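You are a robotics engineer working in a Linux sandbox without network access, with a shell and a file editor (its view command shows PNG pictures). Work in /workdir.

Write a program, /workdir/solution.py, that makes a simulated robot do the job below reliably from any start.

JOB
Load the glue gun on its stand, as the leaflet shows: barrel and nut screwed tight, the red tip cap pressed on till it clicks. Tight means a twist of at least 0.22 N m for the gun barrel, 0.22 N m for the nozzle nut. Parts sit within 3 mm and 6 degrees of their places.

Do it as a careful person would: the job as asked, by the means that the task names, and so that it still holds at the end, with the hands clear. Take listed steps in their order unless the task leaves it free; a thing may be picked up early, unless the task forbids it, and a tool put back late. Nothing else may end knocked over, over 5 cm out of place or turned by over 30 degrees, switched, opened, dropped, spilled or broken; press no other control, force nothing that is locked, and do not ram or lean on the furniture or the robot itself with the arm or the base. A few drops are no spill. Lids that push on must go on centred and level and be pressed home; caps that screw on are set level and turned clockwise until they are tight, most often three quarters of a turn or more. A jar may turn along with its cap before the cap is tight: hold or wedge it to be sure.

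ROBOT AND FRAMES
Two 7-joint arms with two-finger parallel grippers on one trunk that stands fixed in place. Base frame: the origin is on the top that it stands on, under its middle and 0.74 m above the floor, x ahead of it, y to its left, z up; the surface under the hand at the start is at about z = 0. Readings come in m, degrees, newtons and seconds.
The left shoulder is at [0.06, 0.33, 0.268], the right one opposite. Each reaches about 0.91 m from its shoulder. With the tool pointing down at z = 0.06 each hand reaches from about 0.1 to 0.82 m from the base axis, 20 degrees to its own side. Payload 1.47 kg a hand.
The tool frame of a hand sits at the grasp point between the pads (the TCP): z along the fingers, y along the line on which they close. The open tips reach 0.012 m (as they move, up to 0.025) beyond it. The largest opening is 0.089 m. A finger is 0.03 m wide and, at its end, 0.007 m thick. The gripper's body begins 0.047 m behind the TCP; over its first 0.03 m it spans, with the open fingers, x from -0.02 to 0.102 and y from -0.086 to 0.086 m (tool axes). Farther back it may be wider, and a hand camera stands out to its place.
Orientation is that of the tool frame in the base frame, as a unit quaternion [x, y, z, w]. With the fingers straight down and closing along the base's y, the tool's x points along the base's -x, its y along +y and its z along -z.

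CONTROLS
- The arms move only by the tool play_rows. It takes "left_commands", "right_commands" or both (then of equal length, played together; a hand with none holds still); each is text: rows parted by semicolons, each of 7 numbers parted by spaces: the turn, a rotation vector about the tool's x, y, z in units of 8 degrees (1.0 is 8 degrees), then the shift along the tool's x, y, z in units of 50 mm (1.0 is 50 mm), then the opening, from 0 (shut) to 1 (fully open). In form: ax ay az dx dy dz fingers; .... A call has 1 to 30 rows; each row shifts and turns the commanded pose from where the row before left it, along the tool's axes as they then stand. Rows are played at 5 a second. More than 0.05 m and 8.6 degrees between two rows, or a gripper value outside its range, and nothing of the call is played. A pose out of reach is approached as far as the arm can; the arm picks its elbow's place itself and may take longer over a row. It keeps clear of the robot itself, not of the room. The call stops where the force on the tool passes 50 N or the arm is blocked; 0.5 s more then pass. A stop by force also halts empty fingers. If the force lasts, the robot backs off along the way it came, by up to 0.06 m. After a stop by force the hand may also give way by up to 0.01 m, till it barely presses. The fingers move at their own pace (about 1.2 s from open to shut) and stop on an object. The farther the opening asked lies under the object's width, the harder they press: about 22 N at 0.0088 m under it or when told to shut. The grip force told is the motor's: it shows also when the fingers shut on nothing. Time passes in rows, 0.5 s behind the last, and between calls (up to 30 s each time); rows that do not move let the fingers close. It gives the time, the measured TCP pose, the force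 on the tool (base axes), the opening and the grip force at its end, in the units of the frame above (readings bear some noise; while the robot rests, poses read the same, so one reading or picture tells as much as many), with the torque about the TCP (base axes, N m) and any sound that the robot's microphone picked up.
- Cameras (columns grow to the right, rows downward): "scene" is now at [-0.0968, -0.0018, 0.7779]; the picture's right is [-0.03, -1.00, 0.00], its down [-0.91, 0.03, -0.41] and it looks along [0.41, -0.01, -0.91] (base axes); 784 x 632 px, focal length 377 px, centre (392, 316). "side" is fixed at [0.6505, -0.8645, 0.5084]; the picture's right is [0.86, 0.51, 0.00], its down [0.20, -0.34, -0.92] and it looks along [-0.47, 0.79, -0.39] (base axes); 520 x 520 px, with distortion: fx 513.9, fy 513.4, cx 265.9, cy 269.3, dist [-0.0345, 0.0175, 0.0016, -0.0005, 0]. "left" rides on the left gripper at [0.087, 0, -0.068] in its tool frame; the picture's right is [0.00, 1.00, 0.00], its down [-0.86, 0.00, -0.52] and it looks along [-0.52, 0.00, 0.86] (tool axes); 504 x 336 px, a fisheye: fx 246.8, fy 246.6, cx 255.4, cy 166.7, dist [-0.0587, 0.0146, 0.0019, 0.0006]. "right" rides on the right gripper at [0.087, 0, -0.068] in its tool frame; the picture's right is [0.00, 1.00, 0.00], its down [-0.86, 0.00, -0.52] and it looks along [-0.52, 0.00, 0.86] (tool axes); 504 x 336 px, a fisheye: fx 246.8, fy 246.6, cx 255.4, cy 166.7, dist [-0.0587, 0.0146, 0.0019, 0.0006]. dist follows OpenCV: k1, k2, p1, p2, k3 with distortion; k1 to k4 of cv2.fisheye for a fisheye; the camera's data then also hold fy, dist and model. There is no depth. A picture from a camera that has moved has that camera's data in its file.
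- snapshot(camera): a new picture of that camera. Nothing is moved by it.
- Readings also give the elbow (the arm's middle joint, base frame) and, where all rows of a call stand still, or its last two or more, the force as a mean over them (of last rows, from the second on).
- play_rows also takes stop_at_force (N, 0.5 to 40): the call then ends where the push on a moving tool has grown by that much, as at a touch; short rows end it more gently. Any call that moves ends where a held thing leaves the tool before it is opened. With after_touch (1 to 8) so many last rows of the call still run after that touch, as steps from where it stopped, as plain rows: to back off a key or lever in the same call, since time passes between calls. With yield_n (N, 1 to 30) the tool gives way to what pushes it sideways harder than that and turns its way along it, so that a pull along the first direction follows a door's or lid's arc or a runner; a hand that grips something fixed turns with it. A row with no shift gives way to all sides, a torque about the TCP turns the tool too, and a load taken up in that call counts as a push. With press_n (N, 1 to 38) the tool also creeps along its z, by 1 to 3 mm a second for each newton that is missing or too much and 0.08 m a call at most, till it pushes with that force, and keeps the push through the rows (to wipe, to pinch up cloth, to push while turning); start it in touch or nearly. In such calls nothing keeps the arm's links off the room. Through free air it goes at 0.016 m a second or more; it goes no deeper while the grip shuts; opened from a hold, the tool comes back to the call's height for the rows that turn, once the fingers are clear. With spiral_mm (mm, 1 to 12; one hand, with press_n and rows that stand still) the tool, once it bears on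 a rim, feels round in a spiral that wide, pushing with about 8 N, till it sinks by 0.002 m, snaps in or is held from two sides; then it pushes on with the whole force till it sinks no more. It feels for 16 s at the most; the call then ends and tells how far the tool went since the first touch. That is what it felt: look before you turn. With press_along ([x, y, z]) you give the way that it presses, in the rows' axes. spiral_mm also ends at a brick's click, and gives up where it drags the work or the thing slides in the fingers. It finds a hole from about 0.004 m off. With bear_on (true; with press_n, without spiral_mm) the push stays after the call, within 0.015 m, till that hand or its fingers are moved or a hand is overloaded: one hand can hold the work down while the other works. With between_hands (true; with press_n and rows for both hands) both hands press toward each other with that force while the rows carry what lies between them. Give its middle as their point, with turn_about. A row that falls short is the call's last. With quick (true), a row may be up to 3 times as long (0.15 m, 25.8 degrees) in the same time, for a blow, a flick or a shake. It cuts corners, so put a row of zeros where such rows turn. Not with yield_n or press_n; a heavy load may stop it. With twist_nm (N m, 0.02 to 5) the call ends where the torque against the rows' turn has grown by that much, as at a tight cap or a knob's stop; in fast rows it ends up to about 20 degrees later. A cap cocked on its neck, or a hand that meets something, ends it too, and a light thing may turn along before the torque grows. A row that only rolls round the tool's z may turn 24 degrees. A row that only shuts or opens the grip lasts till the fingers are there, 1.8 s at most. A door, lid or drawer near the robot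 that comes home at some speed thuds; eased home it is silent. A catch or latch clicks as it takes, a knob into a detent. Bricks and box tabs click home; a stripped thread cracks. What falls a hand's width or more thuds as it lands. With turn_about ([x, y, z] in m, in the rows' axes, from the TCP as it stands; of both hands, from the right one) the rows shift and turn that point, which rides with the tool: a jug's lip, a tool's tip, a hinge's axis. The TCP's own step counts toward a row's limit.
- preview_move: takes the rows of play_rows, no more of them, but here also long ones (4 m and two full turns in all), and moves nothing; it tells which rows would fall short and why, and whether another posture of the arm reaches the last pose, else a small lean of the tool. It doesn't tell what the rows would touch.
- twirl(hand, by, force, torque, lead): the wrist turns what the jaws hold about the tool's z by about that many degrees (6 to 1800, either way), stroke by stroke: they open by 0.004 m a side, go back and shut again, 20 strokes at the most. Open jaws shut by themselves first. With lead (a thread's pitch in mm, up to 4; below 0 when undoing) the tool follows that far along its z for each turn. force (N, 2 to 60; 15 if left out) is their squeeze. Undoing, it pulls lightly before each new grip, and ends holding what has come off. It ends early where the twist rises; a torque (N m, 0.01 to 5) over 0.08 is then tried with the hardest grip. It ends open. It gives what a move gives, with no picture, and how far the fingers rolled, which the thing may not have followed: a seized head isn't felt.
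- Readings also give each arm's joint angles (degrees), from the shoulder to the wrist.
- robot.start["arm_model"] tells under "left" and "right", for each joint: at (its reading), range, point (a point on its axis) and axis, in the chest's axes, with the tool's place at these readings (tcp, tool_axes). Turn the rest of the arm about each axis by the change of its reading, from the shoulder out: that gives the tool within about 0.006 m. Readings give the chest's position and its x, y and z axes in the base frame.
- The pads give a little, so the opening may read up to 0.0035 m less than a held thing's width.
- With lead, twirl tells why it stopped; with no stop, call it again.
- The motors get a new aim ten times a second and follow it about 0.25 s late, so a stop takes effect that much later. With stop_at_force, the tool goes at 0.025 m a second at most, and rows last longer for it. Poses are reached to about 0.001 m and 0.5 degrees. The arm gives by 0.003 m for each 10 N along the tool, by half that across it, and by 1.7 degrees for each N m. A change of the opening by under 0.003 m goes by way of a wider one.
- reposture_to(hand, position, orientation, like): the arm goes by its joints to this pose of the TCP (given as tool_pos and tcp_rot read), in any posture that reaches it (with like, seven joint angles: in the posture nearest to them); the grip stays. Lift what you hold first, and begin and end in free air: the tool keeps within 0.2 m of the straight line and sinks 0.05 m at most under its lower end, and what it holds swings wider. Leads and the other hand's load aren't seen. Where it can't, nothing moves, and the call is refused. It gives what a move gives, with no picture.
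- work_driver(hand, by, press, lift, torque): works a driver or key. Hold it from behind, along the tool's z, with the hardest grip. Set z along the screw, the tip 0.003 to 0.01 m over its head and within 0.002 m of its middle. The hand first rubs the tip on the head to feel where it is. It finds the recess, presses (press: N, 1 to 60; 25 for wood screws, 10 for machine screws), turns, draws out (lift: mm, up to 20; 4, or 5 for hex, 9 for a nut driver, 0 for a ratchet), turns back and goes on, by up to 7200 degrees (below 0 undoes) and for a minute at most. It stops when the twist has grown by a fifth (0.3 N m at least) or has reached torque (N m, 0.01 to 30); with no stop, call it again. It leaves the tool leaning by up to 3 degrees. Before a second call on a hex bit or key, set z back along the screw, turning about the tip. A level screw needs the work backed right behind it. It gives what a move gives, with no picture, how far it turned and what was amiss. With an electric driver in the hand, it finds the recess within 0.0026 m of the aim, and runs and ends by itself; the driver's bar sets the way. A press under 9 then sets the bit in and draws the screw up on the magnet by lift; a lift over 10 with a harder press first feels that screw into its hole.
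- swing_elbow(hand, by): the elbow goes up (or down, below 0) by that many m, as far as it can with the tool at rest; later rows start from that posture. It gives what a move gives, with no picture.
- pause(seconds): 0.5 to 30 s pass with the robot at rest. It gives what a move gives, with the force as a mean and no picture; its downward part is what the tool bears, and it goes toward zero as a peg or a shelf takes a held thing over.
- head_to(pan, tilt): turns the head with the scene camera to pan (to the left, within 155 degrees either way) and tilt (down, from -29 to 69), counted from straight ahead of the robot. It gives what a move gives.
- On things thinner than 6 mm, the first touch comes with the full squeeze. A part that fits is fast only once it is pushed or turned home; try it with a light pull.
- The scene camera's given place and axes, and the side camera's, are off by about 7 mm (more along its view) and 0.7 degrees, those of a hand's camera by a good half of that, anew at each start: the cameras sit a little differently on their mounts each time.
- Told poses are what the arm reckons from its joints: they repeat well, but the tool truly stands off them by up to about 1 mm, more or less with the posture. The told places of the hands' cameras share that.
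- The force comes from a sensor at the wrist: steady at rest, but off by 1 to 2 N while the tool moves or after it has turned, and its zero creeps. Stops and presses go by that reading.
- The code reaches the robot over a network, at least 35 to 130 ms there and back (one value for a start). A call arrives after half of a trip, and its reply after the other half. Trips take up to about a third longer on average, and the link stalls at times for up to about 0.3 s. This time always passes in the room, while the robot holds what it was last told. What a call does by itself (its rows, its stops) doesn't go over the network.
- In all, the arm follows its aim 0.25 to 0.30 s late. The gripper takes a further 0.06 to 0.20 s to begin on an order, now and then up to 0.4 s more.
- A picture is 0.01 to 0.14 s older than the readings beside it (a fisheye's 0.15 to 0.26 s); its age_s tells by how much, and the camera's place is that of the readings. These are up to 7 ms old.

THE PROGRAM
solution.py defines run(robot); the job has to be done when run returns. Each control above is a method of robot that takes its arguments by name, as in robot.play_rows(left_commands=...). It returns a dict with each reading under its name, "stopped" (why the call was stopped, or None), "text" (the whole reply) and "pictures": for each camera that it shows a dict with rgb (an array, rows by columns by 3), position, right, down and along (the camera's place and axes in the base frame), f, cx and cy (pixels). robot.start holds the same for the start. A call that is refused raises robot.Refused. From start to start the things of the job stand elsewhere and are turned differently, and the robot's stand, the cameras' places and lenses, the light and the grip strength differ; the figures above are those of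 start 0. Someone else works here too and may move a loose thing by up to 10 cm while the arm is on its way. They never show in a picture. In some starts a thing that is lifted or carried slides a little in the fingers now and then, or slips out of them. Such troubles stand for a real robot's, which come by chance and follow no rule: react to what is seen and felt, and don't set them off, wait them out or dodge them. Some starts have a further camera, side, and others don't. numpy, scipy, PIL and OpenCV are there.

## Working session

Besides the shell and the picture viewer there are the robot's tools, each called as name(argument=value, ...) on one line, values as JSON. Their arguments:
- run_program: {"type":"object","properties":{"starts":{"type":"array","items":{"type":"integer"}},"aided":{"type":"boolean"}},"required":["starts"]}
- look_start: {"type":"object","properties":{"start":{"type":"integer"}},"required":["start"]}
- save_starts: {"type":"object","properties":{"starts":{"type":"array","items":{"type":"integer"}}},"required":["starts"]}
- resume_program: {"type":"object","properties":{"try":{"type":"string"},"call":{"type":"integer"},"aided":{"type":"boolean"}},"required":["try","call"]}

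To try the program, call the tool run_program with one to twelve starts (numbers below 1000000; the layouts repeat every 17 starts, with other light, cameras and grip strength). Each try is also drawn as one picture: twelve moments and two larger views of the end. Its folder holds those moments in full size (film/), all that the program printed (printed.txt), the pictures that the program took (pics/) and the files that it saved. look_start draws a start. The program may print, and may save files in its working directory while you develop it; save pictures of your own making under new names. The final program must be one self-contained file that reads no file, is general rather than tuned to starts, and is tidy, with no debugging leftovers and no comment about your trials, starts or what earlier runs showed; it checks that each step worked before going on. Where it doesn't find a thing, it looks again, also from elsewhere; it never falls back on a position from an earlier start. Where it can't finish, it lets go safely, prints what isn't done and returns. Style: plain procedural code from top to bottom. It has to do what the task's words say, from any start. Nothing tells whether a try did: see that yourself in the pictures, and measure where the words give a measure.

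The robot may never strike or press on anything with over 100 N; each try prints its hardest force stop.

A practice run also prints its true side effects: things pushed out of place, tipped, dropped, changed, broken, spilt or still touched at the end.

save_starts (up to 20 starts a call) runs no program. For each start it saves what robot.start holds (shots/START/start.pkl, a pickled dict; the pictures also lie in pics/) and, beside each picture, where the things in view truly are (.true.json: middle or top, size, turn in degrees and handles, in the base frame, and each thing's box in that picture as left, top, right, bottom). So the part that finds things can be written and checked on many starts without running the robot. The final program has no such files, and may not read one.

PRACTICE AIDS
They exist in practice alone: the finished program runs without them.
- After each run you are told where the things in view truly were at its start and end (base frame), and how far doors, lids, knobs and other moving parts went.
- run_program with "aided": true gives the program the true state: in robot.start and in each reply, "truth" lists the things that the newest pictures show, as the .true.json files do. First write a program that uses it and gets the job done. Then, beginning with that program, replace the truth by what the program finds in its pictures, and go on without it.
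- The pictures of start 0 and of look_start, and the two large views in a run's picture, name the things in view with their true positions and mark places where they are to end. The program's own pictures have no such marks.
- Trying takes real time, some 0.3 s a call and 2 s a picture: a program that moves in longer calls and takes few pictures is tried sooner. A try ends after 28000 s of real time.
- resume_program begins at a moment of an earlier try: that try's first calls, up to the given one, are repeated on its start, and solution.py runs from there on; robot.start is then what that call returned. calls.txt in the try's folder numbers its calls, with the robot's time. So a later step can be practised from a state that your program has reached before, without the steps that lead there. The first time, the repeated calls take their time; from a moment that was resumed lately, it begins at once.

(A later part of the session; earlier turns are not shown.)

run_program(starts=[3], aided=true)

```text
start 3: the program ran to its end; ended at 805 s after 330 calls; force stops 0; side effects: none; picture: runs/010_start3/film.png
truly, at the start (base frame, m): pusher disc middle [0.347, 0.028, 0.009], turned -73.0 degrees; short glue cartridge middle [0.248, 0.112, 0.051], turned 39.0 degrees; neck seal middle [0.46, -0.18, 0.027], turned -45.0 degrees; bead nozzle middle [0.504, -0.343, 0.034], turned 9.0 degrees; gun barrel middle [0.151, -0.018, 0.05], turned 175.0 degrees; nozzle nut middle [0.386, -0.264, 0.015], turned -151.0 degrees; tip cap middle [0.567, -0.136, 0.01], turned 45.0 degrees; leaflet middle [0.5, 0.104, 0.133], turned -45.0 degrees
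truly, at the end (base frame, m): pusher disc middle [0.281, -0.114, 0.061], turned -86.0 degrees; short glue cartridge middle [0.282, -0.114, 0.103], turned -14.0 degrees; neck seal middle [0.281, -0.114, 0.144], turned 29.0 degrees; bead nozzle middle [0.161, 0.087, 0.008], turned -162.0 degrees; gun barrel middle [0.281, -0.115, 0.091], turned -161.0 degrees; nozzle nut middle [0.386, -0.264, 0.015], turned -151.0 degrees; tip cap middle [0.567, -0.136, 0.01], turned 45.0 degrees
Stopped: the nozzle won't go on. Not done: nozzle, nut, cap.
```

```bash
cd /workdir && grep -v picture runs/010_start3/trace.txt | cut -c1-260 | head -150
```

```text
#28 t=65 survey  -> None 
{[431.2 38.1 0.0] yaw:-45 score:0.1776}
{[472.9 -195.2 0.0] yaw:-45.5 score:0.5964}
{left:{[280.7 -115.3 0.0] yaw:134.9} right:{[281.1 -114.8 0.0] yaw:135}}
{left:[-2.6 -0.4 -4.1 -1.2 -6.5 1.2] right:[0.3 2.0 -3.3 4.4 -10.2 -1.8]}
{disc [346.1 27.8 0.0] score:1.044}
{cap [565.9 -136.6 0.0] score:0.7805}
{nut [385.8 -264.9 0.0] score:1.047}
{seal [459.9 -181.0 24.0] score:0.8384}
{cartridge [247.5 112.6 0.0] score:1.078}
{barrel [150.7 -19.0 0.0] score:0.8197}
{nozzle [503.4 -343.5 0.0] score:0.7262} cpu 17
#29 t=65 choose  -> <right [346.0 28.0 27.0] roll 50 pitch 0 cost 1.4 room 22>  cpu 0
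#32 t=80 choose  -> <right [347.0 28.0 27.0] roll 50 pitch 0 cost 1.4 room 21>  cpu 0
    #36 t=89 play_rows {'stop_at_force': 5} [348.5 26.2 27.2] F [-0.1, -0.1, 0.2] w 0.0476 0.2 None  
#37 t=90 take  disc -> True | held {disc [2.3 -0.0 27.3] axis:[-1.8 0.0 -1000.0]} cpu 3
#38 t=90 choose  -> <right [279.0 -116.0 79.0] roll -0 pitch 0 cost 0.5 room 60>  cpu 0
    #39 t=93 play_rows {} [299.2 -75.9 149.5] F [-0.3, -0.3, -0.5] w 0.0 23.1 stopped in row 11 (right hand): the held thing left the tool; the commanded pose is now th HEARD thud 
#43 t=104 settle  {disc [307.0 -44.0 0.0] score:1.15} -> {disc [307.0 -44.0 0.0] score:1.15}  cpu 1
#43 t=104 inspect  disc [299.2 -75.9 149.5] -> True {disc [307.0 -44.0 0.0] score:1.15} cpu 2
#44 t=104 choose  -> <right [312.0 -39.0 27.0] roll 0 pitch 0 cost 6.4 room 6>  cpu 0
#47 t=112 choose  -> <right [312.0 -39.0 27.0] roll 0 pitch 0 cost 6.3 room 6>  cpu 0
    #51 t=120 play_rows {'stop_at_force': 5} [313.0 -39.8 26.7] F [0.1, -0.1, -0.1] w 0.0479 0.0 None  
#52 t=122 take  disc -> True | held {disc [-6.7 0.0 26.9] axis:[-2.8 -0.0 -1000.0]} cpu 3
#53 t=122 choose  -> <right [286.0 -110.0 79.0] roll 0 pitch 0 cost 0.5 room 62>  cpu 0
#55 t=125 check_hold  -> True | held {disc [-6.7 0.0 26.7] axis:[-72.6 0.0 -997.4] score:1.115} cpu 0
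#56 t=125 choose  -> <right [290.0 -314.0 26.0] roll -0 pitch 4 cost 2.5 room 43>  cpu 0
    #58 t=133 play_rows {'stop_at_force': 3} [290.5 -314.1 27.3] F [-0.1, 0.2, 0.6] w 0.0343 28.3 stopped in row 18 (right hand): the force on the tool changed by as much as was asked; the  
#60 t=135 put_down  -> [281.9 -314.7 9.7]  cpu 0
#64 t=146 settle  {disc [282.3 -315.4 0.0] score:1.216} -> {disc [282.3 -315.4 0.0] score:1.216}  cpu 1
#64 t=146 inspect  disc [281.9 -314.7 9.7] -> True {disc [282.3 -315.4 0.0] score:1.216} cpu 1
#65 t=146 choose  -> <right [282.0 -315.0 27.0] roll 30 pitch 0 cost 0.6 room 52>  cpu 0
#68 t=152 choose  -> <right [282.0 -315.0 27.0] roll 30 pitch 0 cost 0.6 room 52>  cpu 0
    #72 t=160 play_rows {'stop_at_force': 5} [281.3 -314.8 27.8] F [-0.2, -0.1, 0.0] w 0.0483 0.0 None  
#73 t=162 take  disc -> True | held {disc [1.3 0.0 27.8] axis:[1.3 0.0 -1000.0]} cpu 3
#74 t=162 choose  -> <right [280.0 -116.0 80.0] roll 0 pitch 0 cost 0.5 room 61>  cpu 0
#76 t=165 check_hold  -> True | held {disc [1.0 -0.0 27.8] axis:[1.3 -0.0 -1000.0] score:0.9585} cpu 0
    #77 t=166 play_rows {'stop_at_force': 4} [279.6 -115.2 97.1] F [0.1, 0.1, 0.1] w 0.0343 27.6 None  
    #78 t=169 play_rows {'stop_at_force': 8} [280.0 -115.1 79.7] F [-1.1, -1.5, 4.5] w 0.034 28.1 None  
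#78 t=169 lower_home  -> True  cpu 0
#81 t=172 height_on_gun  disc -> -0.001511  cpu 0
#81 t=172 do_step  disc -> None  cpu 13
#82 t=172 choose  -> <right [247.0 113.0 70.0] roll 30 pitch 0 cost 0.6 room 49>  cpu 0
#85 t=179 choose  -> <right [247.0 111.0 70.0] roll 30 pitch 0 cost 0.6 room 50>  cpu 0
    #89 t=191 play_rows {'stop_at_force': 5} [246.4 110.9 70.7] F [0.0, -0.1, 0.1] w 0.053 0.0 None  
#90 t=193 take  cartridge -> True | held {cartridge [0.4 0.0 71.1] axis:[1.7 -0.0 -1000.0]} cpu 7
#91 t=193 choose  -> <right [281.0 -115.0 123.0] roll 0 pitch 0 cost 0.4 room 70>  cpu 0
#93 t=196 check_hold  -> True | held {cartridge [0.1 0.0 71.1] axis:[1.7 -0.0 -1000.0] score:0.8818} cpu 0
    #94 t=198 play_rows {'stop_at_force': 4} [280.5 -115.6 145.3] F [0.0, 0.1, -1.2] w 0.0391 27.0 None  
    #95 t=202 play_rows {'stop_at_force': 8} [281.1 -114.9 123.1] F [-1.3, -0.9, 4.4] w 0.0391 27.4 None  
#95 t=202 lower_home  -> True  cpu 0
#98 t=205 height_on_gun  cartridge -> -0.0001734  cpu 0
#98 t=205 do_step  cartridge -> None  cpu 8
#99 t=205 choose  -> <right [156.0 3.0 82.0] roll -40 pitch 0 cost 0.7 room 42>  cpu 0
#101 t=211 take  barrel -> False | held None cpu 3
#105 t=220 settle  {barrel [151.1 -18.8 0.0] score:1.061} -> {barrel [151.1 -18.8 0.0] score:1.061}  cpu 1
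#105 t=220 inspect  barrel [156.2 2.8 49.9] -> True {barrel [151.1 -18.8 0.0] score:1.061} cpu 4
#106 t=220 choose  -> <right [151.0 -19.0 82.0] roll -50 pitch 0 cost 0.8 room 42>  cpu 0
#109 t=232 choose  -> <right [151.0 -19.0 82.0] roll -50 pitch 0 cost 0.8 room 42>  cpu 0
    #113 t=242 play_rows {'stop_at_force': 5} [150.2 -18.8 83.6] F [0.3, 0.2, 0.0] w 0.0656 0.0 None  
#114 t=244 take  barrel -> True | held {barrel [0.4 0.0 83.8] axis:[-1.1 -0.0 -1000.0]} cpu 6
#115 t=244 choose  -> <right [281.0 -115.0 125.0] roll 0 pitch 0 cost 0.3 room 107>  cpu 0
#117 t=248 check_hold  -> True | held {barrel [-0.0 0.0 83.8] axis:[-1.1 0.0 -1000.0] score:1.066} cpu 0
    #118 t=249 play_rows {'stop_at_force': 4} [280.4 -115.7 242.8] F [-0.1, -0.3, -0.9] w 0.0517 27.5 None  
    #119 t=256 play_rows {'stop_at_force': 8} [280.7 -115.1 131.0] F [0.2, 0.0, 1.4] w 0.0517 27.4 None  
#119 t=256 lower_home  -> True  cpu 0
    #120 t=309 twirl {'hand': 'right', 'by': 900, 'force': 20, 'torque': 0.3, 'lead': 2} [280.8 -114.8 126.3] F [0.5, 1.1, 1.2] w 0.0653 0.0 None  900.0
    #121 t=334 twirl {'hand': 'right', 'by': 900, 'force': 20, 'torque': 0.3, 'lead': 2} [281.1 -114.7 125.5] F [0.3, 0.1, 0.1] w 0.0656 0.1 the twist at the wrist rose to the torque asked for  154.0
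#121 t=334 screw_tight  barrel -> True  cpu 0
#124 t=337 height_on_gun  barrel -> -0.0004235  cpu 0
#124 t=337 do_step  barrel -> None  cpu 13
#125 t=337 choose  -> <right [461.0 -181.0 54.0] roll -60 pitch -25 cost 20.6 room 2>  cpu 0
#131 t=350 settle  {seal [458.4 -179.8 24.0] score:1.134} -> {seal [459.4 -179.6 24.5] score:0.9757}  cpu 2
#132 t=350 choose  -> <right [460.0 -180.0 55.0] roll -60 pitch -25 cost 28.8 room 1>  cpu 0
    #136 t=362 play_rows {'stop_at_force': 5} [460.6 -180.2 55.1] F [0.1, 0.1, -0.2] w 0.0357 0.1 None  
#137 t=363 take  seal -> True | held {seal [-14.2 0.0 27.0] axis:[422.0 0.0 -906.6]} cpu 4
#138 t=363 choose  -> <right [164.0 98.0 32.0] roll -0 pitch 0 cost 1.9 room 54>  cpu 0
    #140 t=373 play_rows {'stop_at_force': 3} [164.3 97.3 32.0] F [-0.1, 0.1, 0.3] w 0.0211 28.7 stopped in row 18 (right hand): the force on the tool changed by as much as was asked; the  
#142 t=376 put_down  -> [161.2 84.5 7.2]  cpu 0
#146 t=386 settle  {seal [160.6 82.6 0.0] score:1.042} -> {seal [160.5 82.3 -1.7] score:1.063}  cpu 1
#146 t=386 inspect  seal [161.2 84.5 7.2] -> True {seal [160.5 82.3 -1.7] score:1.063} cpu 1
#147 t=386 choose  -> <right [160.0 82.0 24.0] roll -0 pitch 0 cost 0.6 room 47>  cpu 0
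#153 t=404 settle  {seal [160.7 82.3 -1.7] score:1.058} -> {seal [161.8 81.9 -0.8] score:0.9845}  cpu 1
#154 t=404 choose  -> <right [162.0 82.0 25.0] roll 0 pitch 0 cost 0.6 room 48>  cpu 0
    #158 t=414 play_rows {'stop_at_force': 5} [159.9 82.2 25.1] F [-0.3, -0.1, 0.2] w 0.0357 0.1 None  
#159 t=416 take  seal -> True | held {seal [-0.5 -0.0 26.1] axis:[-2.1 0.0 -1000.0]} cpu 4
#160 t=416 choose  -> <right [281.0 -114.0 167.0] roll -0 pitch 0 cost 0.2 room 131>  cpu 0
#162 t=419 check_hold  -> True | held {seal [5.1 0.0 18.1] axis:[239.9 0.0 -970.8] score:0.831} cpu 0
#163 t=419 choose  -> <right [160.0 80.0 25.0] roll 0 pitch 0 cost 1.9 room 48>  cpu 0
    #165 t=428 play_rows {'stop_at_force': 3} [160.0 80.4 25.1] F [-0.3, 0.0, 0.3] w 0.0211 28.0 stopped in row 19 (right hand): the force on the tool changed by as much as was asked; the  
#167 t=430 put_down  -> [161.4 85.9 9.4]  cpu 0
#171 t=441 settle  {seal [160.2 80.3 0.0] score:1.047} -> {seal [160.2 80.2 -1.1] score:1.055}  cpu 1
#171 t=441 inspect  seal [161.4 85.9 9.4] -> True {seal [160.2 80.2 -1.1] score:1.055} cpu 1
#172 t=441 choose  -> <right [160.0 80.0 25.0] roll -0 pitch 0 cost 0.6 room 48>  cpu 0
#178 t=459 settle  {seal [160.2 80.4 -1.1] score:1.004} -> {seal [161.4 80.3 -0.7] score:0.9869}  cpu 1
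#179 t=459 choose  -> <right [161.0 80.0 25.0] roll -0 pitch 0 cost 0.6 room 48>  cpu 0
    #183 t=468 play_rows {'stop_at_force': 5} [159.9 78.6 24.8] F [-0.1, -0.2, 0.0] w 0.0354 0.0 None  
#184 t=470 take  seal -> True | held {seal [0.5 0.0 25.7] axis:[0.0 0.0 -1000.0]} cpu 3
#185 t=470 choose  -> <right [281.0 -115.0 167.0] roll 0 pitch 0 cost 0.2 room 131>  cpu 0
#187 t=473 check_hold  -> True | held {seal [1.2 -0.0 25.7] axis:[-0.0 -0.0 -1000.0] score:0.7031} cpu 0
    #188 t=475 play_rows {'stop_at_force': 4} [280.0 -116.7 184.6] F [0.0, -0.1, 0.0] w 0.0211 27.8 None  
    #189 t=478 play_rows {'stop_at_force': 8} [279.8 -115.3 166.0] F [-1.3, -0.3, 5.2] w 0.0211 28.1 None  
#189 t=478 lower_home  -> True  cpu 0
#192 t=481 height_on_gun  seal -> 8.704e-05  cpu 0
#192 t=481 do_step  seal -> None  cpu 15
#193 t=481 choose  -> <right [501.0 -221.0 43.0] roll -50 pitch 0 cost 40.6 room -3>  cpu 0
#195 t=488 take  nozzle -> False | held None cpu 2
#199 t=497 settle  {nozzle [503.4 -343.4 0.0] score:0.9086} -> {nozzle [503.4 -343.5 0.0] score:0.9091}  cpu 1
#199 t=497 inspect  nozzle [501.2 -221.3 33.5] -> True {nozzle [503.4 -343.5 0.0] score:0.9091} cpu 2
#200 t=497 choose  -> <right [503.0 -344.0 43.0] roll -60 pitch 0 cost 0.6 room 65>  cpu 0
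#203 t=507 choose  -> <right [504.0 -344.0 43.0] roll -60 pitch 0 cost 0.5 room 65>  cpu 0
    #207 t=517 play_rows {'stop_at_force': 5} [504.0 -343.1 43.1] F [0.1, 0.0, 0.1] w 0.0255 0.0 None  
#208 t=519 take  nozzle -> True | held {nozzle [-0.6 0.0 43.3] axis:[1.7 -0.0 -1000.0]} cpu 4
#209 t=519 choose  -> <right [282.0 -114.0 190.0] roll 0 pitch 0 cost 0.2 room 144>  cpu 0
#211 t=524 check_hold  -> True | held {nozzle [3.9 0.0 72.3] axis:[106.2 -0.0 -994.3] score:0.6816} cpu 0
#212 t=524 choose  -> <right [203.0 74.0 72.0] roll 31 pitch -6 cost 1.8 room 92>  cpu 0
    #214 t=533 play_rows {'stop_at_force': 3} [203.0 73.6 65.1] F [0.0, -0.2, 0.0] w 0.0122 28.3 None  
#216 t=536 put_down  -> [200.9 85.0 27.1]  cpu 0
#220 t=547 settle  {nozzle [198.7 95.1 10.9] axis:[0.0 992.5 -121.9] score:0.903} -> {nozzle [201.2 95.2 10.9] axis:[-77.9 989.5 -121.9] score:1.098}  cpu 1
#220 t=547 inspect  nozzle [200.9 85.0 27.1] -> True {nozzle [201.2 95.2 10.9] axis:[-77.9 989.5 -121.9] score:1.098} cpu 8
#221 t=547 choose  -> <right [199.0 122.0 33.0] roll 22 pitch 0 cost 8.7 room 55>  cpu 0
#224 t=557 choose  -> <right [199.0 121.0 33.0] roll 22 pitch 0 cost 8.7 room 55>  cpu 0
    #228 t=565 play_rows {'stop_at_force': 5} [200.5 121.8 31.9] F [-0.1, -0.3, 0.0] w 0.0269 0.1 None  
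#229 t=567 take  nozzle -> True | held {nozzle [-26.9 0.0 20.8] axis:[992.2 -0.0 124.7]} cpu 1
#230 t=567 choose  -> <right [164.0 76.0 35.0] roll 31 pitch -7 cost 1.9 room 55>  cpu 0
    #232 t=574 play_rows {'stop_at_force': 3} [164.5 75.7 33.7] F [0.0, 0.1, 0.5] w 0.0119 27.8 stopped in row 19 (right hand): the force on the tool changed by as much as was asked; the  
#234 t=577 put_down  -> [161.9 84.8 9.7]  cpu 0
#238 t=588 settle  {nozzle [170.1 50.6 10.9] axis:[-256.9 958.7 -121.9] score:0.9431} -> {nozzle [171.7 51.4 10.9] axis:[-306.7 944.0 -121.9] score:1.016}  cpu 1
#238 t=588 inspect  nozzle [161.9 84.8 9.7] -> True {nozzle [171.7 51.4 10.9] axis:[-306.7 944.0 -121.9] score:1.016} cpu 7
#239 t=588 choose  -> <right [163.0 77.0 33.0] roll 32 pitch 0 cost 8.7 room 55>  cpu 0
#242 t=599 choose  -> <right [163.0 78.0 33.0] roll 32 pitch 0 cost 8.7 room 55>  cpu 0
    #246 t=607 play_rows {'stop_at_force': 5} [163.7 77.6 32.6] F [-0.2, 0.0, 0.0] w 0.0265 0.1 None  
#247 t=608 take  nozzle -> True | held {nozzle [-26.3 0.0 21.9] axis:[992.9 -0.0 118.7]} cpu 1
#248 t=608 choose  -> <right [164.0 76.0 36.0] roll 31 pitch -7 cost 1.9 room 56>  cpu 0
    #250 t=616 play_rows {'stop_at_force': 3} [164.0 75.3 34.7] F [0.0, 0.2, 0.6] w 0.0119 27.7 stopped in row 19 (right hand): the force on the tool changed by as much as was asked; the  
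#252 t=619 put_down  -> [161.3 84.9 9.9]  cpu 0
#256 t=630 settle  {nozzle [169.5 50.8 10.9] axis:[-256.9 958.7 -121.9] score:0.9313} -> {nozzle [171.4 51.3 10.9] axis:[-306.7 944.0 -121.9] score:1.019}  cpu 1
#256 t=630 inspect  nozzle [161.3 84.9 9.9] -> True {nozzle [171.4 51.3 10.9] axis:[-306.7 944.0 -121.9] score:1.019} cpu 7
#257 t=630 choose  -> <right [163.0 77.0 33.0] roll 32 pitch 0 cost 8.7 room 55>  cpu 0
#260 t=641 choose  -> <right [163.0 77.0 33.0] roll 32 pitch 0 cost 8.7 room 55>  cpu 0
    #264 t=648 play_rows {'stop_at_force': 5} [163.6 76.8 32.3] F [0.2, 0.1, -0.1] w 0.0255 0.1 None  
#265 t=650 take  nozzle -> True | held {nozzle [-26.0 0.0 21.5] axis:[992.5 -0.0 121.9]} cpu 1
#266 t=650 choose  -> <right [164.0 75.0 35.0] roll 31 pitch -7 cost 1.9 room 55>  cpu 0
    #268 t=658 play_rows {'stop_at_force': 3} [164.2 74.4 34.2] F [0.2, 0.2, 0.6] w 0.0119 28.3 stopped in row 19 (right hand): the force on the tool changed by as much as was asked; the  
#270 t=660 put_down  -> [161.3 84.4 9.7]  cpu 0
#274 t=671 settle  {nozzle [169.6 49.9 10.9] axis:[-256.9 958.7 -121.9] score:0.9486} -> {nozzle [170.5 50.2 10.9] axis:[-281.9 951.7 -121.9] score:1.003}  cpu 1
#274 t=671 inspect  nozzle [161.3 84.4 9.7] -> True {nozzle [170.5 50.2 10.9] axis:[-281.9 951.7 -121.9] score:1.003} cpu 7
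#275 t=671 choose  -> <right [163.0 76.0 33.0] roll 31 pitch 0 cost 8.7 room 55>  cpu 0
#278 t=682 choose  -> <right [163.0 76.0 33.0] roll 31 pitch 0 cost 8.7 room 55>  cpu 0
    #282 t=690 play_rows {'stop_at_force': 5} [163.4 76.3 33.3] F [-0.1, 0.1, -0.2] w 0.0265 0.1 None  
```

```bash
cd /workdir && ls && cat build.sh && cat src/a_head.py src/b_vision.py
```

```text
__pycache__
an0.py
an1.py
build.sh
dev
pics
runs
shots
solution.py
src
src_old1
start0
cd /workdir; cat src/a_head.py src/b_vision.py src/b2_find.py src/c_motion.py src/d_main.py "$@" > solution.py; python3 -m py_compile solution.py; wc -l solution.py
"""Loads the glue gun on its stand: disc, cartridge, barrel, seal, nozzle, nut, tip cap.

Every part is a body of revolution. It is found by matching its outline and colour in the
pictures, taken from above, looked at in the fingers, lowered onto the gun's axis by touch and
looked at again in its place. Lengths are in metres and angles in degrees, unless marked mm.
"""
import itertools

import cv2
import numpy as np
from scipy.optimize import least_squares
from scipy.spatial.transform import Rotation

X, Y, Z = np.eye(3)
MM = 0.001

# In mm. outline: (radius, height) from the foot up. rings: further circles that show as edges.
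SHAPES = {
    'stand': dict(colour='blue', outline=[(28, 8), (28, 38), (22, 38), (22, 52)]),
    'disc': dict(colour='yellow', outline=[(16.8, 0), (17.1, 17)], rings=[(5.5, 0)]),
    'cartridge': dict(colour='cream', outline=[(20.1, 0), (20.1, 73.5), (6.3, 74), (6.3, 102)],
                      rings=[(20, 57), (20, 63.7), (18, 0)]),
    'barrel': dict(colour='grey', rings=[(7.7, 99.7), (22.5, 0)],
                   outline=[(27.2, 0), (27.2, 19.5), (26, 19.5), (26, 89.7), (12, 89.7), (12, 99.7)]),
    'seal': dict(colour='green', outline=[(11.1, 0), (11.1, 5)], rings=[(6.4, 5), (6.4, 0)], bore=6.4),
    'nozzle': dict(colour='pale', rings=[(7, 0)], dip=7,
                   outline=[(11, 0), (11, 9.5), (6.3, 9.5), (6.3, 46), (3.1, 54.5), (3, 67)]),
    'nut': dict(colour='black', outline=[(16.6, 0), (16.3, 28.3)], rings=[(6.2, 28.3), (12.5, 0)]),
    'cap': dict(colour='red', outline=[(6.6, 0), (6.6, 19)], rings=[(3.3, 0)]),
}
# In mm, in the leaflet's order. width, hold: of the part, and from where to where it can be held.
# tips: height of the finger tips on it. over: top of what it goes over. rest: where its foot stops
# when it is lowered. seat: where its foot ends.
STEPS = {
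    'disc': dict(width=34, hold=(0, 17), tips=3, over=64, rest=52, seat=52),
    'cartridge': dict(width=39.5, hold=(0, 73), tips=46, over=70, rest=52, seat=52),
    'barrel': dict(width=51.5, hold=(20, 89), tips=60, over=154, rest=47.5, seat=41),
    'seal': dict(width=21, hold=(0, 6), tips=1, over=154, rest=141, seat=141),
    'nozzle': dict(width=12.2, hold=(11, 46), tips=18, over=154, rest=147, seat=147),
    'nut': dict(width=34, hold=(0, 28), tips=6, over=215, rest=140.5, seat=132),
    'cap': dict(width=13.6, hold=(0, 19), tips=3, over=215, rest=203, seat=203),
}
SCREWED = ('barrel', 'nut')
TIGHT = 0.3                               # N m
THREAD_LEAD = 2                           # mm
SURE = 0.55                               # the score from which a part counts as seen
SCREWS = np.array([[54, 39, 9], [54, -39, 9], [-54, -39, 9], [-54, 39, 9]]) * MM
RACK = np.array([53.5, 21, 12]) * MM      # half length, half width, height
RACK_PEG = 27.5 * MM                      # from the rack's middle to each of its pegs
RACK_POST = 24 * MM                       # height of the shoulder that the seal's peg has
BOARD_HALF, BOARD_LENGTH, BOARD_LEAN = 0.21, 0.297, 28
WALL_BEHIND = 0.2                         # from the leaflet's lower edge
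TILE = 0.06
SHOULDER = {'left': np.array([0.06, 0.33, 0.268]), 'right': np.array([0.06, -0.33, 0.268])}
FULL_OPEN, PAD_HALF = 0.0887, 0.015
PLAY = 0.007                              # between an open finger and its part
CAMERA_PLACE = np.array([0.087, 0, -0.0675])
CAMERA_AXES = np.array([[0, -0.8559, -0.5172], [1, 0, 0], [0, -0.5172, 0.8559]])


# ---------------------------------------------------------------- geometry

def unit(v):
    return v / (np.linalg.norm(v, axis=-1, keepdims=True) + 1e-12)


def turn(axis, degrees):
    return Rotation.from_rotvec(np.asarray(axis) * np.radians(degrees)).as_matrix()


def heading(v):
    return np.degrees(np.arctan2(v[1], v[0]))


def wrap(degrees):
    return (degrees + 180) % 360 - 180


def at_height(p, z):
    return np.array([p[0], p[1], z])


def grid(*ranges):
    return np.stack(np.meshgrid(*ranges, indexing='ij'), -1).reshape(-1, len(ranges))


def outline_of(name):
    return np.array(SHAPES[name]['outline']) * MM


def length_of(name):
    return outline_of(name)[-1, 1]


def radius_of(name):
    return outline_of(name)[:, 0].max()


def middle_of(body):
    return body['foot'] + body['axis'] * length_of(body['name']) / 2


def body_at(name, middle, axis):
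    return dict(name=name, foot=middle - axis * length_of(name) / 2, axis=axis)


def body_points(body):
    ring = unit(grid([-1, 0, 1], [-1, 0, 1], [-1, 0, 1]))
    ring = unit(ring - np.outer(ring @ body['axis'], body['axis']))
    return np.vstack([body['foot'] + height * body['axis'] + radius * ring for radius, height in outline_of(body['name'])])


def tip_reach(width):
    """How far the finger tips stand beyond the TCP; the fingers swing on 55 mm links."""
    return np.sqrt(0.055 ** 2 - (width / 2 - 0.0089) ** 2) - 0.030


def board_points(yaw, flat):
    """Points (across, up) of the leaflet, from the middle of its lower edge."""
    return np.asarray(flat) @ (turn(Z, yaw) @ turn(X, 90 - BOARD_LEAN))[:, :2].T


# ---------------------------------------------------------------- pictures

def project(view, points):
    q = (points - view['eye']) @ view['axes']
    if view['dist'] is None:
        scale = 1 / np.maximum(q[..., 2], 0.02)
    else:
        off = np.hypot(q[..., 0], q[..., 1]) + 1e-9
        angle = np.arctan2(off, q[..., 2])
        scale = angle * np.polyval(view['dist'], angle * angle) / off
    return q[..., :2] * scale[..., None] * view['focal'] + view['centre']


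def sample(image, pixels):
    return cv2.remap(image, pixels.astype(np.float32), None, cv2.INTER_LINEAR)


def camera_of(picture):
    fisheye = picture.get('model') == 'fisheye'
    return dict(rgb=np.asarray(picture['rgb'], np.float32), eye=np.array(picture['position']),
                axes=np.column_stack([picture['right'], picture['down'], picture['along']]),
                focal=np.float32([picture['f'], picture.get('fy', picture['f'])]),
                centre=np.float32([picture['cx'], picture['cy']]),
                dist=np.float32([*picture['dist'][::-1], 1]) if fisheye else None)


def ramp(value, low, high):
    return np.clip((value - low) / (high - low), 0, 1)


def add_maps(view, free, table_points):
    """Adds edge directions and colour shares, both measured against the bare table."""
    view['free'] = free.astype(np.float32)
    pixels = project(view, table_points)[None]
    pixels = pixels[:, sample(view['free'], pixels)[0] > 0.9]
    if pixels.shape[1] < 10:
        pixels = np.argwhere(free)[None, ::97, ::-1]
    rgb = cv2.GaussianBlur(view['rgb'], (0, 0), 0.7)
    level = np.log(rgb / np.median(sample(rgb, pixels)[0], axis=0) * 0.9 + 0.1)
    light = level.mean(axis=2)
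    red, blue = level[..., 0] - level[..., 1], level[..., 2] - level[..., 1]
    tint = np.hypot(red, blue)
    warm = cv2.GaussianBlur(red / 2 - blue, (0, 0), 0.7)
    view['light'], view['warm'] = light, warm
    colours = dict(
        blue=ramp(blue - red, 0.4, 0.8) * ramp(blue, 0.1, 0.25),
        yellow=ramp(-blue, 0.35, 0.7) * ramp(-red, -0.6, -0.4) * ramp(red, -0.15, 0),
        red=ramp(red, 0.4, 0.7),
        green=ramp(-red, 0.12, 0.35) * ramp(-blue, 0.04, 0.2),
        black=ramp(-light, 0.4, 0.7) * ramp(-tint, -0.4, -0.25),
        cream=ramp(warm, 0.025, 0.065) * ramp(-tint, -0.35, -0.2) * ramp(light, -0.7, -0.4),
        pale=ramp(warm, 0.01, 0.035) * ramp(-tint, -0.2, -0.12) * ramp(light, -0.7, -0.4),
        table=ramp(-np.abs(warm), -0.035, -0.02) * ramp(-np.abs(light), -0.6, -0.4),
        grey=ramp(-tint, -0.2, -0.1) * ramp(-warm, -0.08, -0.04))
    ink = cv2.morphologyEx(light, cv2.MORPH_BLACKHAT, np.ones((7, 7))) > 0.09
    paper = cv2.morphologyEx(colours['cream'] ** 2 * (light > -0.2), cv2.MORPH_CLOSE, np.ones((9, 9)))
    colours['print'] = cv2.morphologyEx(ink * paper, cv2.MORPH_CLOSE, np.ones((31, 31))) if view['dist'] is None else paper
    view['colours'] = {name: share * view['free'] for name, share in colours.items()}
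    du = cv2.Scharr(level, cv2.CV_32F, 1, 0) / 32
    dv = cv2.Scharr(level, cv2.CV_32F, 0, 1) / 32
    tensor = np.dstack([(du * du).sum(2), (du * dv).sum(2), (dv * dv).sum(2)])
    energy = tensor[..., 0] + tensor[..., 2]
    grain = 6 * np.median(sample(energy, pixels)) + 2e-4
    strongest = cv2.GaussianBlur(cv2.dilate(energy, np.ones((3, 3))), (0, 0), 0.8)
    view['edges'] = np.dstack([tensor * (free / (strongest + grain))[..., None], free]).astype(np.float32)
    view['busy'] = cv2.dilate(np.float32(energy * free > 2 * grain), np.ones((7, 7)))
    return view


def arm_joints(model, angles):
    """Places of an arm's joints and its TCP in the chest's axes."""
    points = np.array(model['point'] + [model['tcp']])
    axes = unit(np.array(model['axis']))
    for i, change in enumerate(np.subtract(angles, model['at'])):
        rotation = turn(axes[i], change)
        points[i:] = (points[i:] - points[i]) @ rotation.T + points[i]
        axes[i:] = axes[i:] @ rotation.T
    return points


def scene_view(picture, reading, arm_model):
    """The head camera's picture, with the robot's own body masked."""
    view = camera_of(picture)
    limbs = [([0, 0, 0], [0, 0, 0.03], 0.055), ([0.035, 0, 0.08], [-0.03, 0, 0.08], 0.028)]
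    for hand in SHOULDER:
        joints = arm_joints(arm_model[hand], reading[hand + '_joint angles']) + reading['chest position']
        chain = [at_height(joints[0], 0.01), *joints]
        limbs += [(a, b, 0.06) for a, b in zip(chain, chain[1:])]
    free = np.ones(view['rgb'].shape[:2], np.uint8)
    ball = unit(grid([-1, 0, 1], [-1, 0, 1], [-1, 0, 1]))
    for a, b, radius in limbs:
        hull = cv2.convexHull(project(view, np.vstack([a + ball * radius, b + ball * radius])).astype(np.int32))
        cv2.fillConvexPoly(free, hull, 0)
    return add_maps(view, free, grid(np.arange(0.08, 0.36, 0.01), np.arange(-0.22, 0.22, 0.01), [0]))


def hand_view(picture, reading, hand, mount, leaflet):
    """A hand camera's picture, with the fingers masked. mount corrects the camera's told place."""
    view = camera_of(picture)
    view['tool_axes'] = view['axes'] @ CAMERA_AXES.T
    view['tcp'] = np.array(reading[hand + '_tool_pos'])
    view.update(mounted(view, mount))
    width = reading[hand + '_gripper_width']
    tip, half = tip_reach(width), width / 2
    rows, columns = np.indices(view['rgb'].shape[:2])
    free = (np.hypot(columns - view['centre'][0], rows - view['centre'][1]) < 0.98 * view['focal'][0]).astype(np.uint8)
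    blocks = [grid([-0.015, 0.015], [half, half + 0.008], [tip, tip - 0.06]),
              grid([-0.015, 0.015], [half, half + 0.015], [tip - 0.02, tip - 0.06]),
              grid([-0.015, 0.018], [half, half + 0.024], [tip - 0.04, tip - 0.07]),
              grid([-0.015, 0.018], [half, half + 0.06], [tip - 0.055, tip - 0.08])]
    for block, side in itertools.product(blocks, (1, -1)):
        corners = (block * [1, side, 1]) @ view['tool_axes'].T + view['tcp']
        cv2.fillConvexPoly(free, cv2.convexHull(project(view, corners).round().astype(np.int32)), 0)
    free[int(0.915 * len(free)):] = 0
    free = cv2.erode(free, np.ones((3, 3)))
    span = np.linspace(-1, 1, 31) * (0.08 + 0.3 * view['tcp'][2])
    table = at_height(view['tcp'], 0) + grid(span, span, [0])
    return add_maps(view, free, table[~behind_leaflet(leaflet, table, view['eye'])])


def mounted(view, mount):
    return dict(view, eye=view['tcp'] + view['tool_axes'] @ (CAMERA_PLACE + mount[:3]),
                axes=view['tool_axes'] @ Rotation.from_rotvec(mount[3:]).as_matrix() @ CAMERA_AXES)


def behind_leaflet(leaflet, points, eye):
    """Which points the leaflet hides from the eye, or lie beyond its back."""
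    axes = turn(Z, leaflet['yaw']) @ turn(X, 90 - BOARD_LEAN)
    local, origin = (points - leaflet['foot']) @ axes, (eye - leaflet['foot']) @ axes
    crossing = local + (origin - local) * (local[:, 2:] / (local[:, 2:] - origin[2] + 1e-9))
    hidden = (local[:, 2] < 0.004) & (np.abs(crossing[:, 0]) < BOARD_HALF + 0.005)
    depth = (points - leaflet['foot']) @ turn(Z, leaflet['yaw'])[:, 1]
    return hidden | (depth > WALL_BEHIND) | ((depth > 0) & (np.abs(local[:, 0]) < BOARD_HALF))


# ---------------------------------------------------------------- matching shapes

def hidden_by(body, points, eye):
    outline = outline_of(body['name'])
    steps = np.arange(0.0015, outline[-1, 1] + 0.03, 0.002)[:, None, None]
    path = points + steps * unit(eye - points) - body['foot']
    height = path @ body['axis']
    radius = np.sqrt(np.maximum((path * path).sum(-1) - height ** 2, 0))
    wall = np.interp(height, outline[:, 1], outline[:, 0], left=0, right=0) - 0.0004
    return ((radius < wall) & (radius > SHAPES[body['name']].get('bore', -1) * MM + 0.0004)).any(axis=0)


def body_pattern(body, eye, others=()):
    """What a body shows to an eye: edge points with tangents, points on it and points round it."""
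    shape, outline = SHAPES[body['name']], outline_of(body['name'])
    foot, axis = body['foot'], body['axis']
    above = (eye - foot) @ axis
    toward = eye - foot - above * axis
    distance, toward = np.linalg.norm(toward), unit(toward)
    side = np.cross(axis, toward)
    spacing = max(radius_of(body['name']), length_of(body['name']) / 3) / 7
    points, tangents = [], []
    for radius, height in [*outline, *np.array(shape.get('rings', [])) * MM]:
        angle = np.linspace(0, 2 * np.pi, 2 * int(np.pi * radius / spacing) + 2, endpoint=False)[:, None]
        points.append(foot + height * axis + radius * (np.cos(angle) * toward + np.sin(angle) * side))
        tangents.append(np.cos(angle) * side - np.sin(angle) * toward)
    for (r0, h0), (r1, h1) in zip(outline, outline[1:]):
        cosine = (r0 + (r1 - r0) * (above - h0) / (h1 - h0)) / (distance + 1e-9) if h1 > h0 else 1
        for sign in (1, -1) if abs(cosine) < 1 else ():
            out = cosine * toward + sign * np.sqrt(1 - cosine ** 2) * side
            a, b = foot + h0 * axis + r0 * out, foot + h1 * axis + r1 * out
            points.append(np.linspace(a, b, int((h1 - h0) / spacing) + 3)[1:-1])
            tangents.append(np.tile(unit(b - a), (len(points[-1]), 1)))
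    points, tangents = np.vstack(points), np.vstack(tangents)

    height, angle = grid(np.linspace(outline[0, 1], outline[-1, 1], 8)[1:-1], np.arange(8) * np.pi / 4).T
    radius = np.interp(height, outline[:, 1], outline[:, 0])
    radius = (radius + shape['bore'] * MM) / 2 if 'bore' in shape else 0.65 * radius
    inside = foot + np.outer(height, axis) + np.outer(radius * np.cos(angle), toward) + np.outer(radius * np.sin(angle), side)

    sight = unit(middle_of(body) - eye)
    angle = np.linspace(0, 2 * np.pi, 25)[:, None]
    outward = np.cos(angle) * side + np.sin(angle) * np.cross(sight, side)
    hull = points[(unit(points - eye) @ outward.T).argmax(axis=0)] + 0.005 * outward
    run = np.r_[0, np.cumsum(np.linalg.norm(np.diff(hull, axis=0), axis=1))]
    around = np.column_stack([np.interp(np.linspace(0, run[-1], 32), run, hull[:, k]) for k in range(3)])

    seen = ~hidden_by(body, points, eye)
    for other in others:
        seen &= ~hidden_by(other, points, eye)
    return dict(points=points[seen], tangents=tangents[seen], inside=inside, around=around, colour=shape['colour'])


def line_pattern(lines, spacing, inside, around, colour):
    points = [np.linspace(a, b, int(np.linalg.norm(b - a) / spacing) + 3)[1:-1] for a, b in lines]
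    tangents = [np.tile(unit(p[-1] - p[0]), (len(p), 1)) for p in points]
    return dict(points=np.vstack(points), tangents=np.vstack(tangents), inside=inside, around=around, colour=colour)


def match_terms(view, pattern, shifts):
    """How well a pattern's edges and its colour fit the picture at each of the shifts."""
    points = pattern['points']
    tu, tv = unit(project(view, points + pattern['tangents'] * MM) - project(view, points)).T
    weights = np.column_stack([tv * tv - tu * tu, -4 * tu * tv, tu * tu - tv * tv])
    found = sample(view['edges'], project(view, points + shifts[:, None]))
    edges = (found[..., :3] * weights).sum(axis=(1, 2)) / np.maximum(found[..., 3].sum(axis=1), 0.6 * len(points))
    share = view['colours'][pattern['colour']]
    pixels = project(view, pattern['inside'] + shifts[:, None])
    inside = sample(share, pixels).mean(axis=1) / np.maximum(sample(view['free'], pixels).mean(axis=1), 0.6)
    around = sample(share, project(view, pattern['around'] + shifts[:, None])).mean(axis=1)
    return edges, inside, around


def match(view, pattern, shifts):
    """About 1 where the picture shows the pattern; faint colours count for more."""
    edges, inside, around = match_terms(view, pattern, shifts)
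    if pattern['colour'] == 'grey':
        return 2.2 * edges * ramp(inside, 0.2, 0.7)
    gain = 1.5 if pattern['colour'] in ('pale', 'cream') else 1
    return gain * edges * ramp(inside, 0, 0.6) + 0.4 * (inside - around)


def fit(views, pattern_at, foot, directions, reach, step, finest):
    """Slides a pattern along the directions, on ever finer grids. Gives its place and score."""
    while True:
        span = np.arange(-round(reach / step), round(reach / step) + 1) * step
        shifts = grid(*[span] * len(directions)) @ np.array(directions)
        scores = np.mean([match(view, pattern_at(foot, view['eye']), shifts) for view in views], axis=0)
        foot = foot + shifts[scores.argmax()]
        if step <= finest:
            return foot, scores.max()
        reach, step = step, step / 3


def fit_body(views, body, directions, reach, others=(), finest=0.0002):
    pixel = min(np.linalg.norm(middle_of(body) - view['eye']) / view['focal'][0] for view in views)
    foot, score = fit(views, lambda foot, eye: body_pattern(dict(body, foot=foot), eye, others),
                      body['foot'], directions, reach, min(reach / 2, max(1.3 * pixel, reach / 15)), finest)
    return dict(body, foot=foot, score=score)


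def best_of(candidates):
    return max(candidates, key=lambda candidate: candidate['score'], default=dict(score=0))


def ranked(candidates):
    return sorted(candidates, key=lambda candidate: -candidate['score'])


def fit_turned(views, body, directions, pivots, angles=(12, 6, 3, 1.5)):
    """Fits a body's turn about the pivots along with its place."""
    best = fit_body(views, body, directions, 0.003)
    for angle, pivot in itertools.product(angles, pivots):
        tries = [body_at(body['name'], middle_of(best), turn(pivot, by) @ best['axis']) for by in (angle, -angle)]
        best = best_of([best] + [fit_body(views, other, directions, 0.003) for other in tries])
    return best


def fit_fixture(views, pattern_of, guess, reach, yaws):
    """Fits the place and the turn of the leaflet or the rack."""
    fits = []
    for yaw in guess['yaw'] + np.array(yaws):
        foot, score = fit(views, lambda foot, eye: pattern_of(foot, yaw), guess['foot'], [X, Y], reach, 0.0025, MM)
        fits.append(dict(foot=foot, yaw=yaw, score=score))
    return best_of(fits)


# ---------------------------------------------------------------- finding things in pictures

def leaflet_pattern(foot, yaw):
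    w, h = BOARD_HALF, BOARD_LENGTH
    lines = [[(-w, 0), (w, 0)], [(-w, h), (w, h)], [(-w, 0), (-w, h)], [(w, 0), (w, h)]]
    lines += [[(-w, up), (w, up)] for up in (0.090, 0.176, 0.263)]
    lines += [[(across, low), (across, 0.263)] for across, low in ((-0.1015, 0.09), (0, 0.01), (0.1015, 0.09))]
    inside = board_points(yaw, grid(np.linspace(-0.19, 0.19, 8), np.linspace(0.02, 0.28, 6)))
    around = np.vstack([grid(np.linspace(-w, w, 12), [-0.02], [0]) @ turn(Z, yaw).T,
                        board_points(yaw, grid([-w - 0.025, w + 0.025], np.linspace(0.02, 0.28, 6))),
                        board_points(yaw, grid(np.linspace(-w, w, 6), [h + 0.025]))])
    return line_pattern(foot + board_points(yaw, lines), 0.015, foot + inside, foot + around, 'print')


def find_leaflet(view):
    """The leaflet is the pale, printed board. Gives the middle of its lower edge and its turn."""
    places = grid(np.arange(0.1, 0.85, 0.015), np.arange(-0.7, 0.7, 0.015), [0])
    guesses = []
    for yaw in range(-175, 0, 5):
        pattern = leaflet_pattern(np.zeros(3), yaw)
        inside, around = (sample(view['colours']['print'], project(view, pattern[key] + places[:, None])).mean(axis=1)
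                          for key in ('inside', 'around'))
        guesses.append(dict(foot=places[(inside - around).argmax()], yaw=yaw, score=(inside - around).max()))
    return best_of(fit_fixture([view], leaflet_pattern, guess, 0.045, range(-2, 3)) for guess in ranked(guesses)[:5])


def tiles_showing(views, colour, height, leaflet, near=None, rings=2):
    """Middles of the table's tiles over which some view shows edges and this colour."""
    tiles = grid(np.arange(-0.12, 0.85, TILE), np.arange(-0.78, 0.8, TILE), [0])
    if near is not None:
        tiles = at_height(near, 0) + grid(np.arange(-rings, rings + 1), np.arange(-rings, rings + 1), [0]) * TILE
    span = np.linspace(-0.5, 0.5, 21) * TILE
    offsets = grid(span, span, [0])
    showing = np.zeros(len(tiles), bool)
    for view in views:
        share = sample(view['colours'][colour] * view['busy'], project(view, tiles[:, None] + offsets + height * Z))
        table = sample(view['colours']['table'], project(view, tiles[:, None] + 2 * offsets))
        steep = np.linalg.norm(tiles - view['eye'], axis=1) < 2 * view['eye'][2]
        showing |= (share.sum(axis=1) > 2) & (table.mean(axis=1) > 0.2) & steep
    return tiles[showing & ((tiles - leaflet['foot']) @ turn(Z, leaflet['yaw'])[:, 1] < WALL_BEHIND)]


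def rack_pattern(foot, yaw):
    corners = np.array([[1, 1, 1], [1, -1, 1], [-1, -1, 1], [-1, 1, 1], [1, 1, 1]])
    rim = np.linspace(corners[:-1], corners[1:], 5, endpoint=False).reshape(-1, 3)
    corners, inside, around = (foot + (points * (RACK + margin * (X + Y))) @ turn(Z, yaw).T
                               for points, margin in ((corners, 0), (rim, -0.004), (rim, 0.009)))
    return line_pattern(zip(corners, corners[1:]), 0.005, inside, around, 'black')


def seeing(views, points, leaflet, share=0.6):
    """The views that show so large a share of the points."""
    return [view for view in views if np.mean(sample(view['free'], project(view, points)[None])[0]
                                              * ~behind_leaflet(leaflet, points, view['eye'])) > share]


def find_rack(view, leaflet):
    rough = best_of(fit_fixture([view], rack_pattern, dict(foot=spot, yaw=leaflet['yaw']), TILE / 2, range(0, 180, 15))
                    for spot in tiles_showing([view], 'black', RACK[2], leaflet))
    return fit_fixture([view], rack_pattern, rough, 0.005, range(-7, 8)) if rough['score'] else rough


def resting_poses(name, spot, fallen):
    """The ways a part can rest with its middle over a spot of the table."""
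    half = length_of(name) / 2
    if name == 'seal':
        leaning = [body_at(name, at_height(spot, RACK[2] + 0.008), turn(Z, yaw) @ turn(Y, 30) @ Z) for yaw in range(0, 360, 45)]
        return [body_at(name, at_height(spot, floor + half), Z) for floor in (0, RACK[2], RACK_POST)] + leaning
    if not fallen:
        return [body_at(name, at_height(spot, half), Z)]
    lying = turn(Y, SHAPES[name].get('dip', 0)) @ X
    middle = at_height(spot, radius_of(name) * lying[0] + half * lying[2])
    return [body_at(name, at_height(spot, half), -Z)] + [body_at(name, middle, turn(Z, yaw) @ lying) for yaw in range(0, 360, 15)]


def search(views, name, leaflet, fallen=False, near=None, rings=2):
    """All that looks like this part in the pictures, the best first."""
    height = RACK[2] if name == 'seal' else radius_of(name) if fallen else 0.6 * length_of(name)
    found = []
    for tile in tiles_showing(views, SHAPES[name]['colour'], height, leaflet, near, rings):
        some = seeing(views, tile + grid([-0.02, 0, 0.02], [-0.02, 0, 0.02], [height]), leaflet, 0.3)
        rough = best_of(fit_body(some, body, [X, Y], 0.55 * TILE, finest=0.003) for body in resting_poses(name, tile, fallen) if some)
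        if rough['score'] > 0.15:
            found.append(refit(views, rough, leaflet))
    return ranked(found)


def refit(views, body, leaflet, reach=0.004):
    """Slides a part on what it rests on, in those views that show it."""
    some = seeing(views, body_points(body), leaflet)
    return fit_body(some, body, [X, Y], reach) if some else dict(body, score=0)
```

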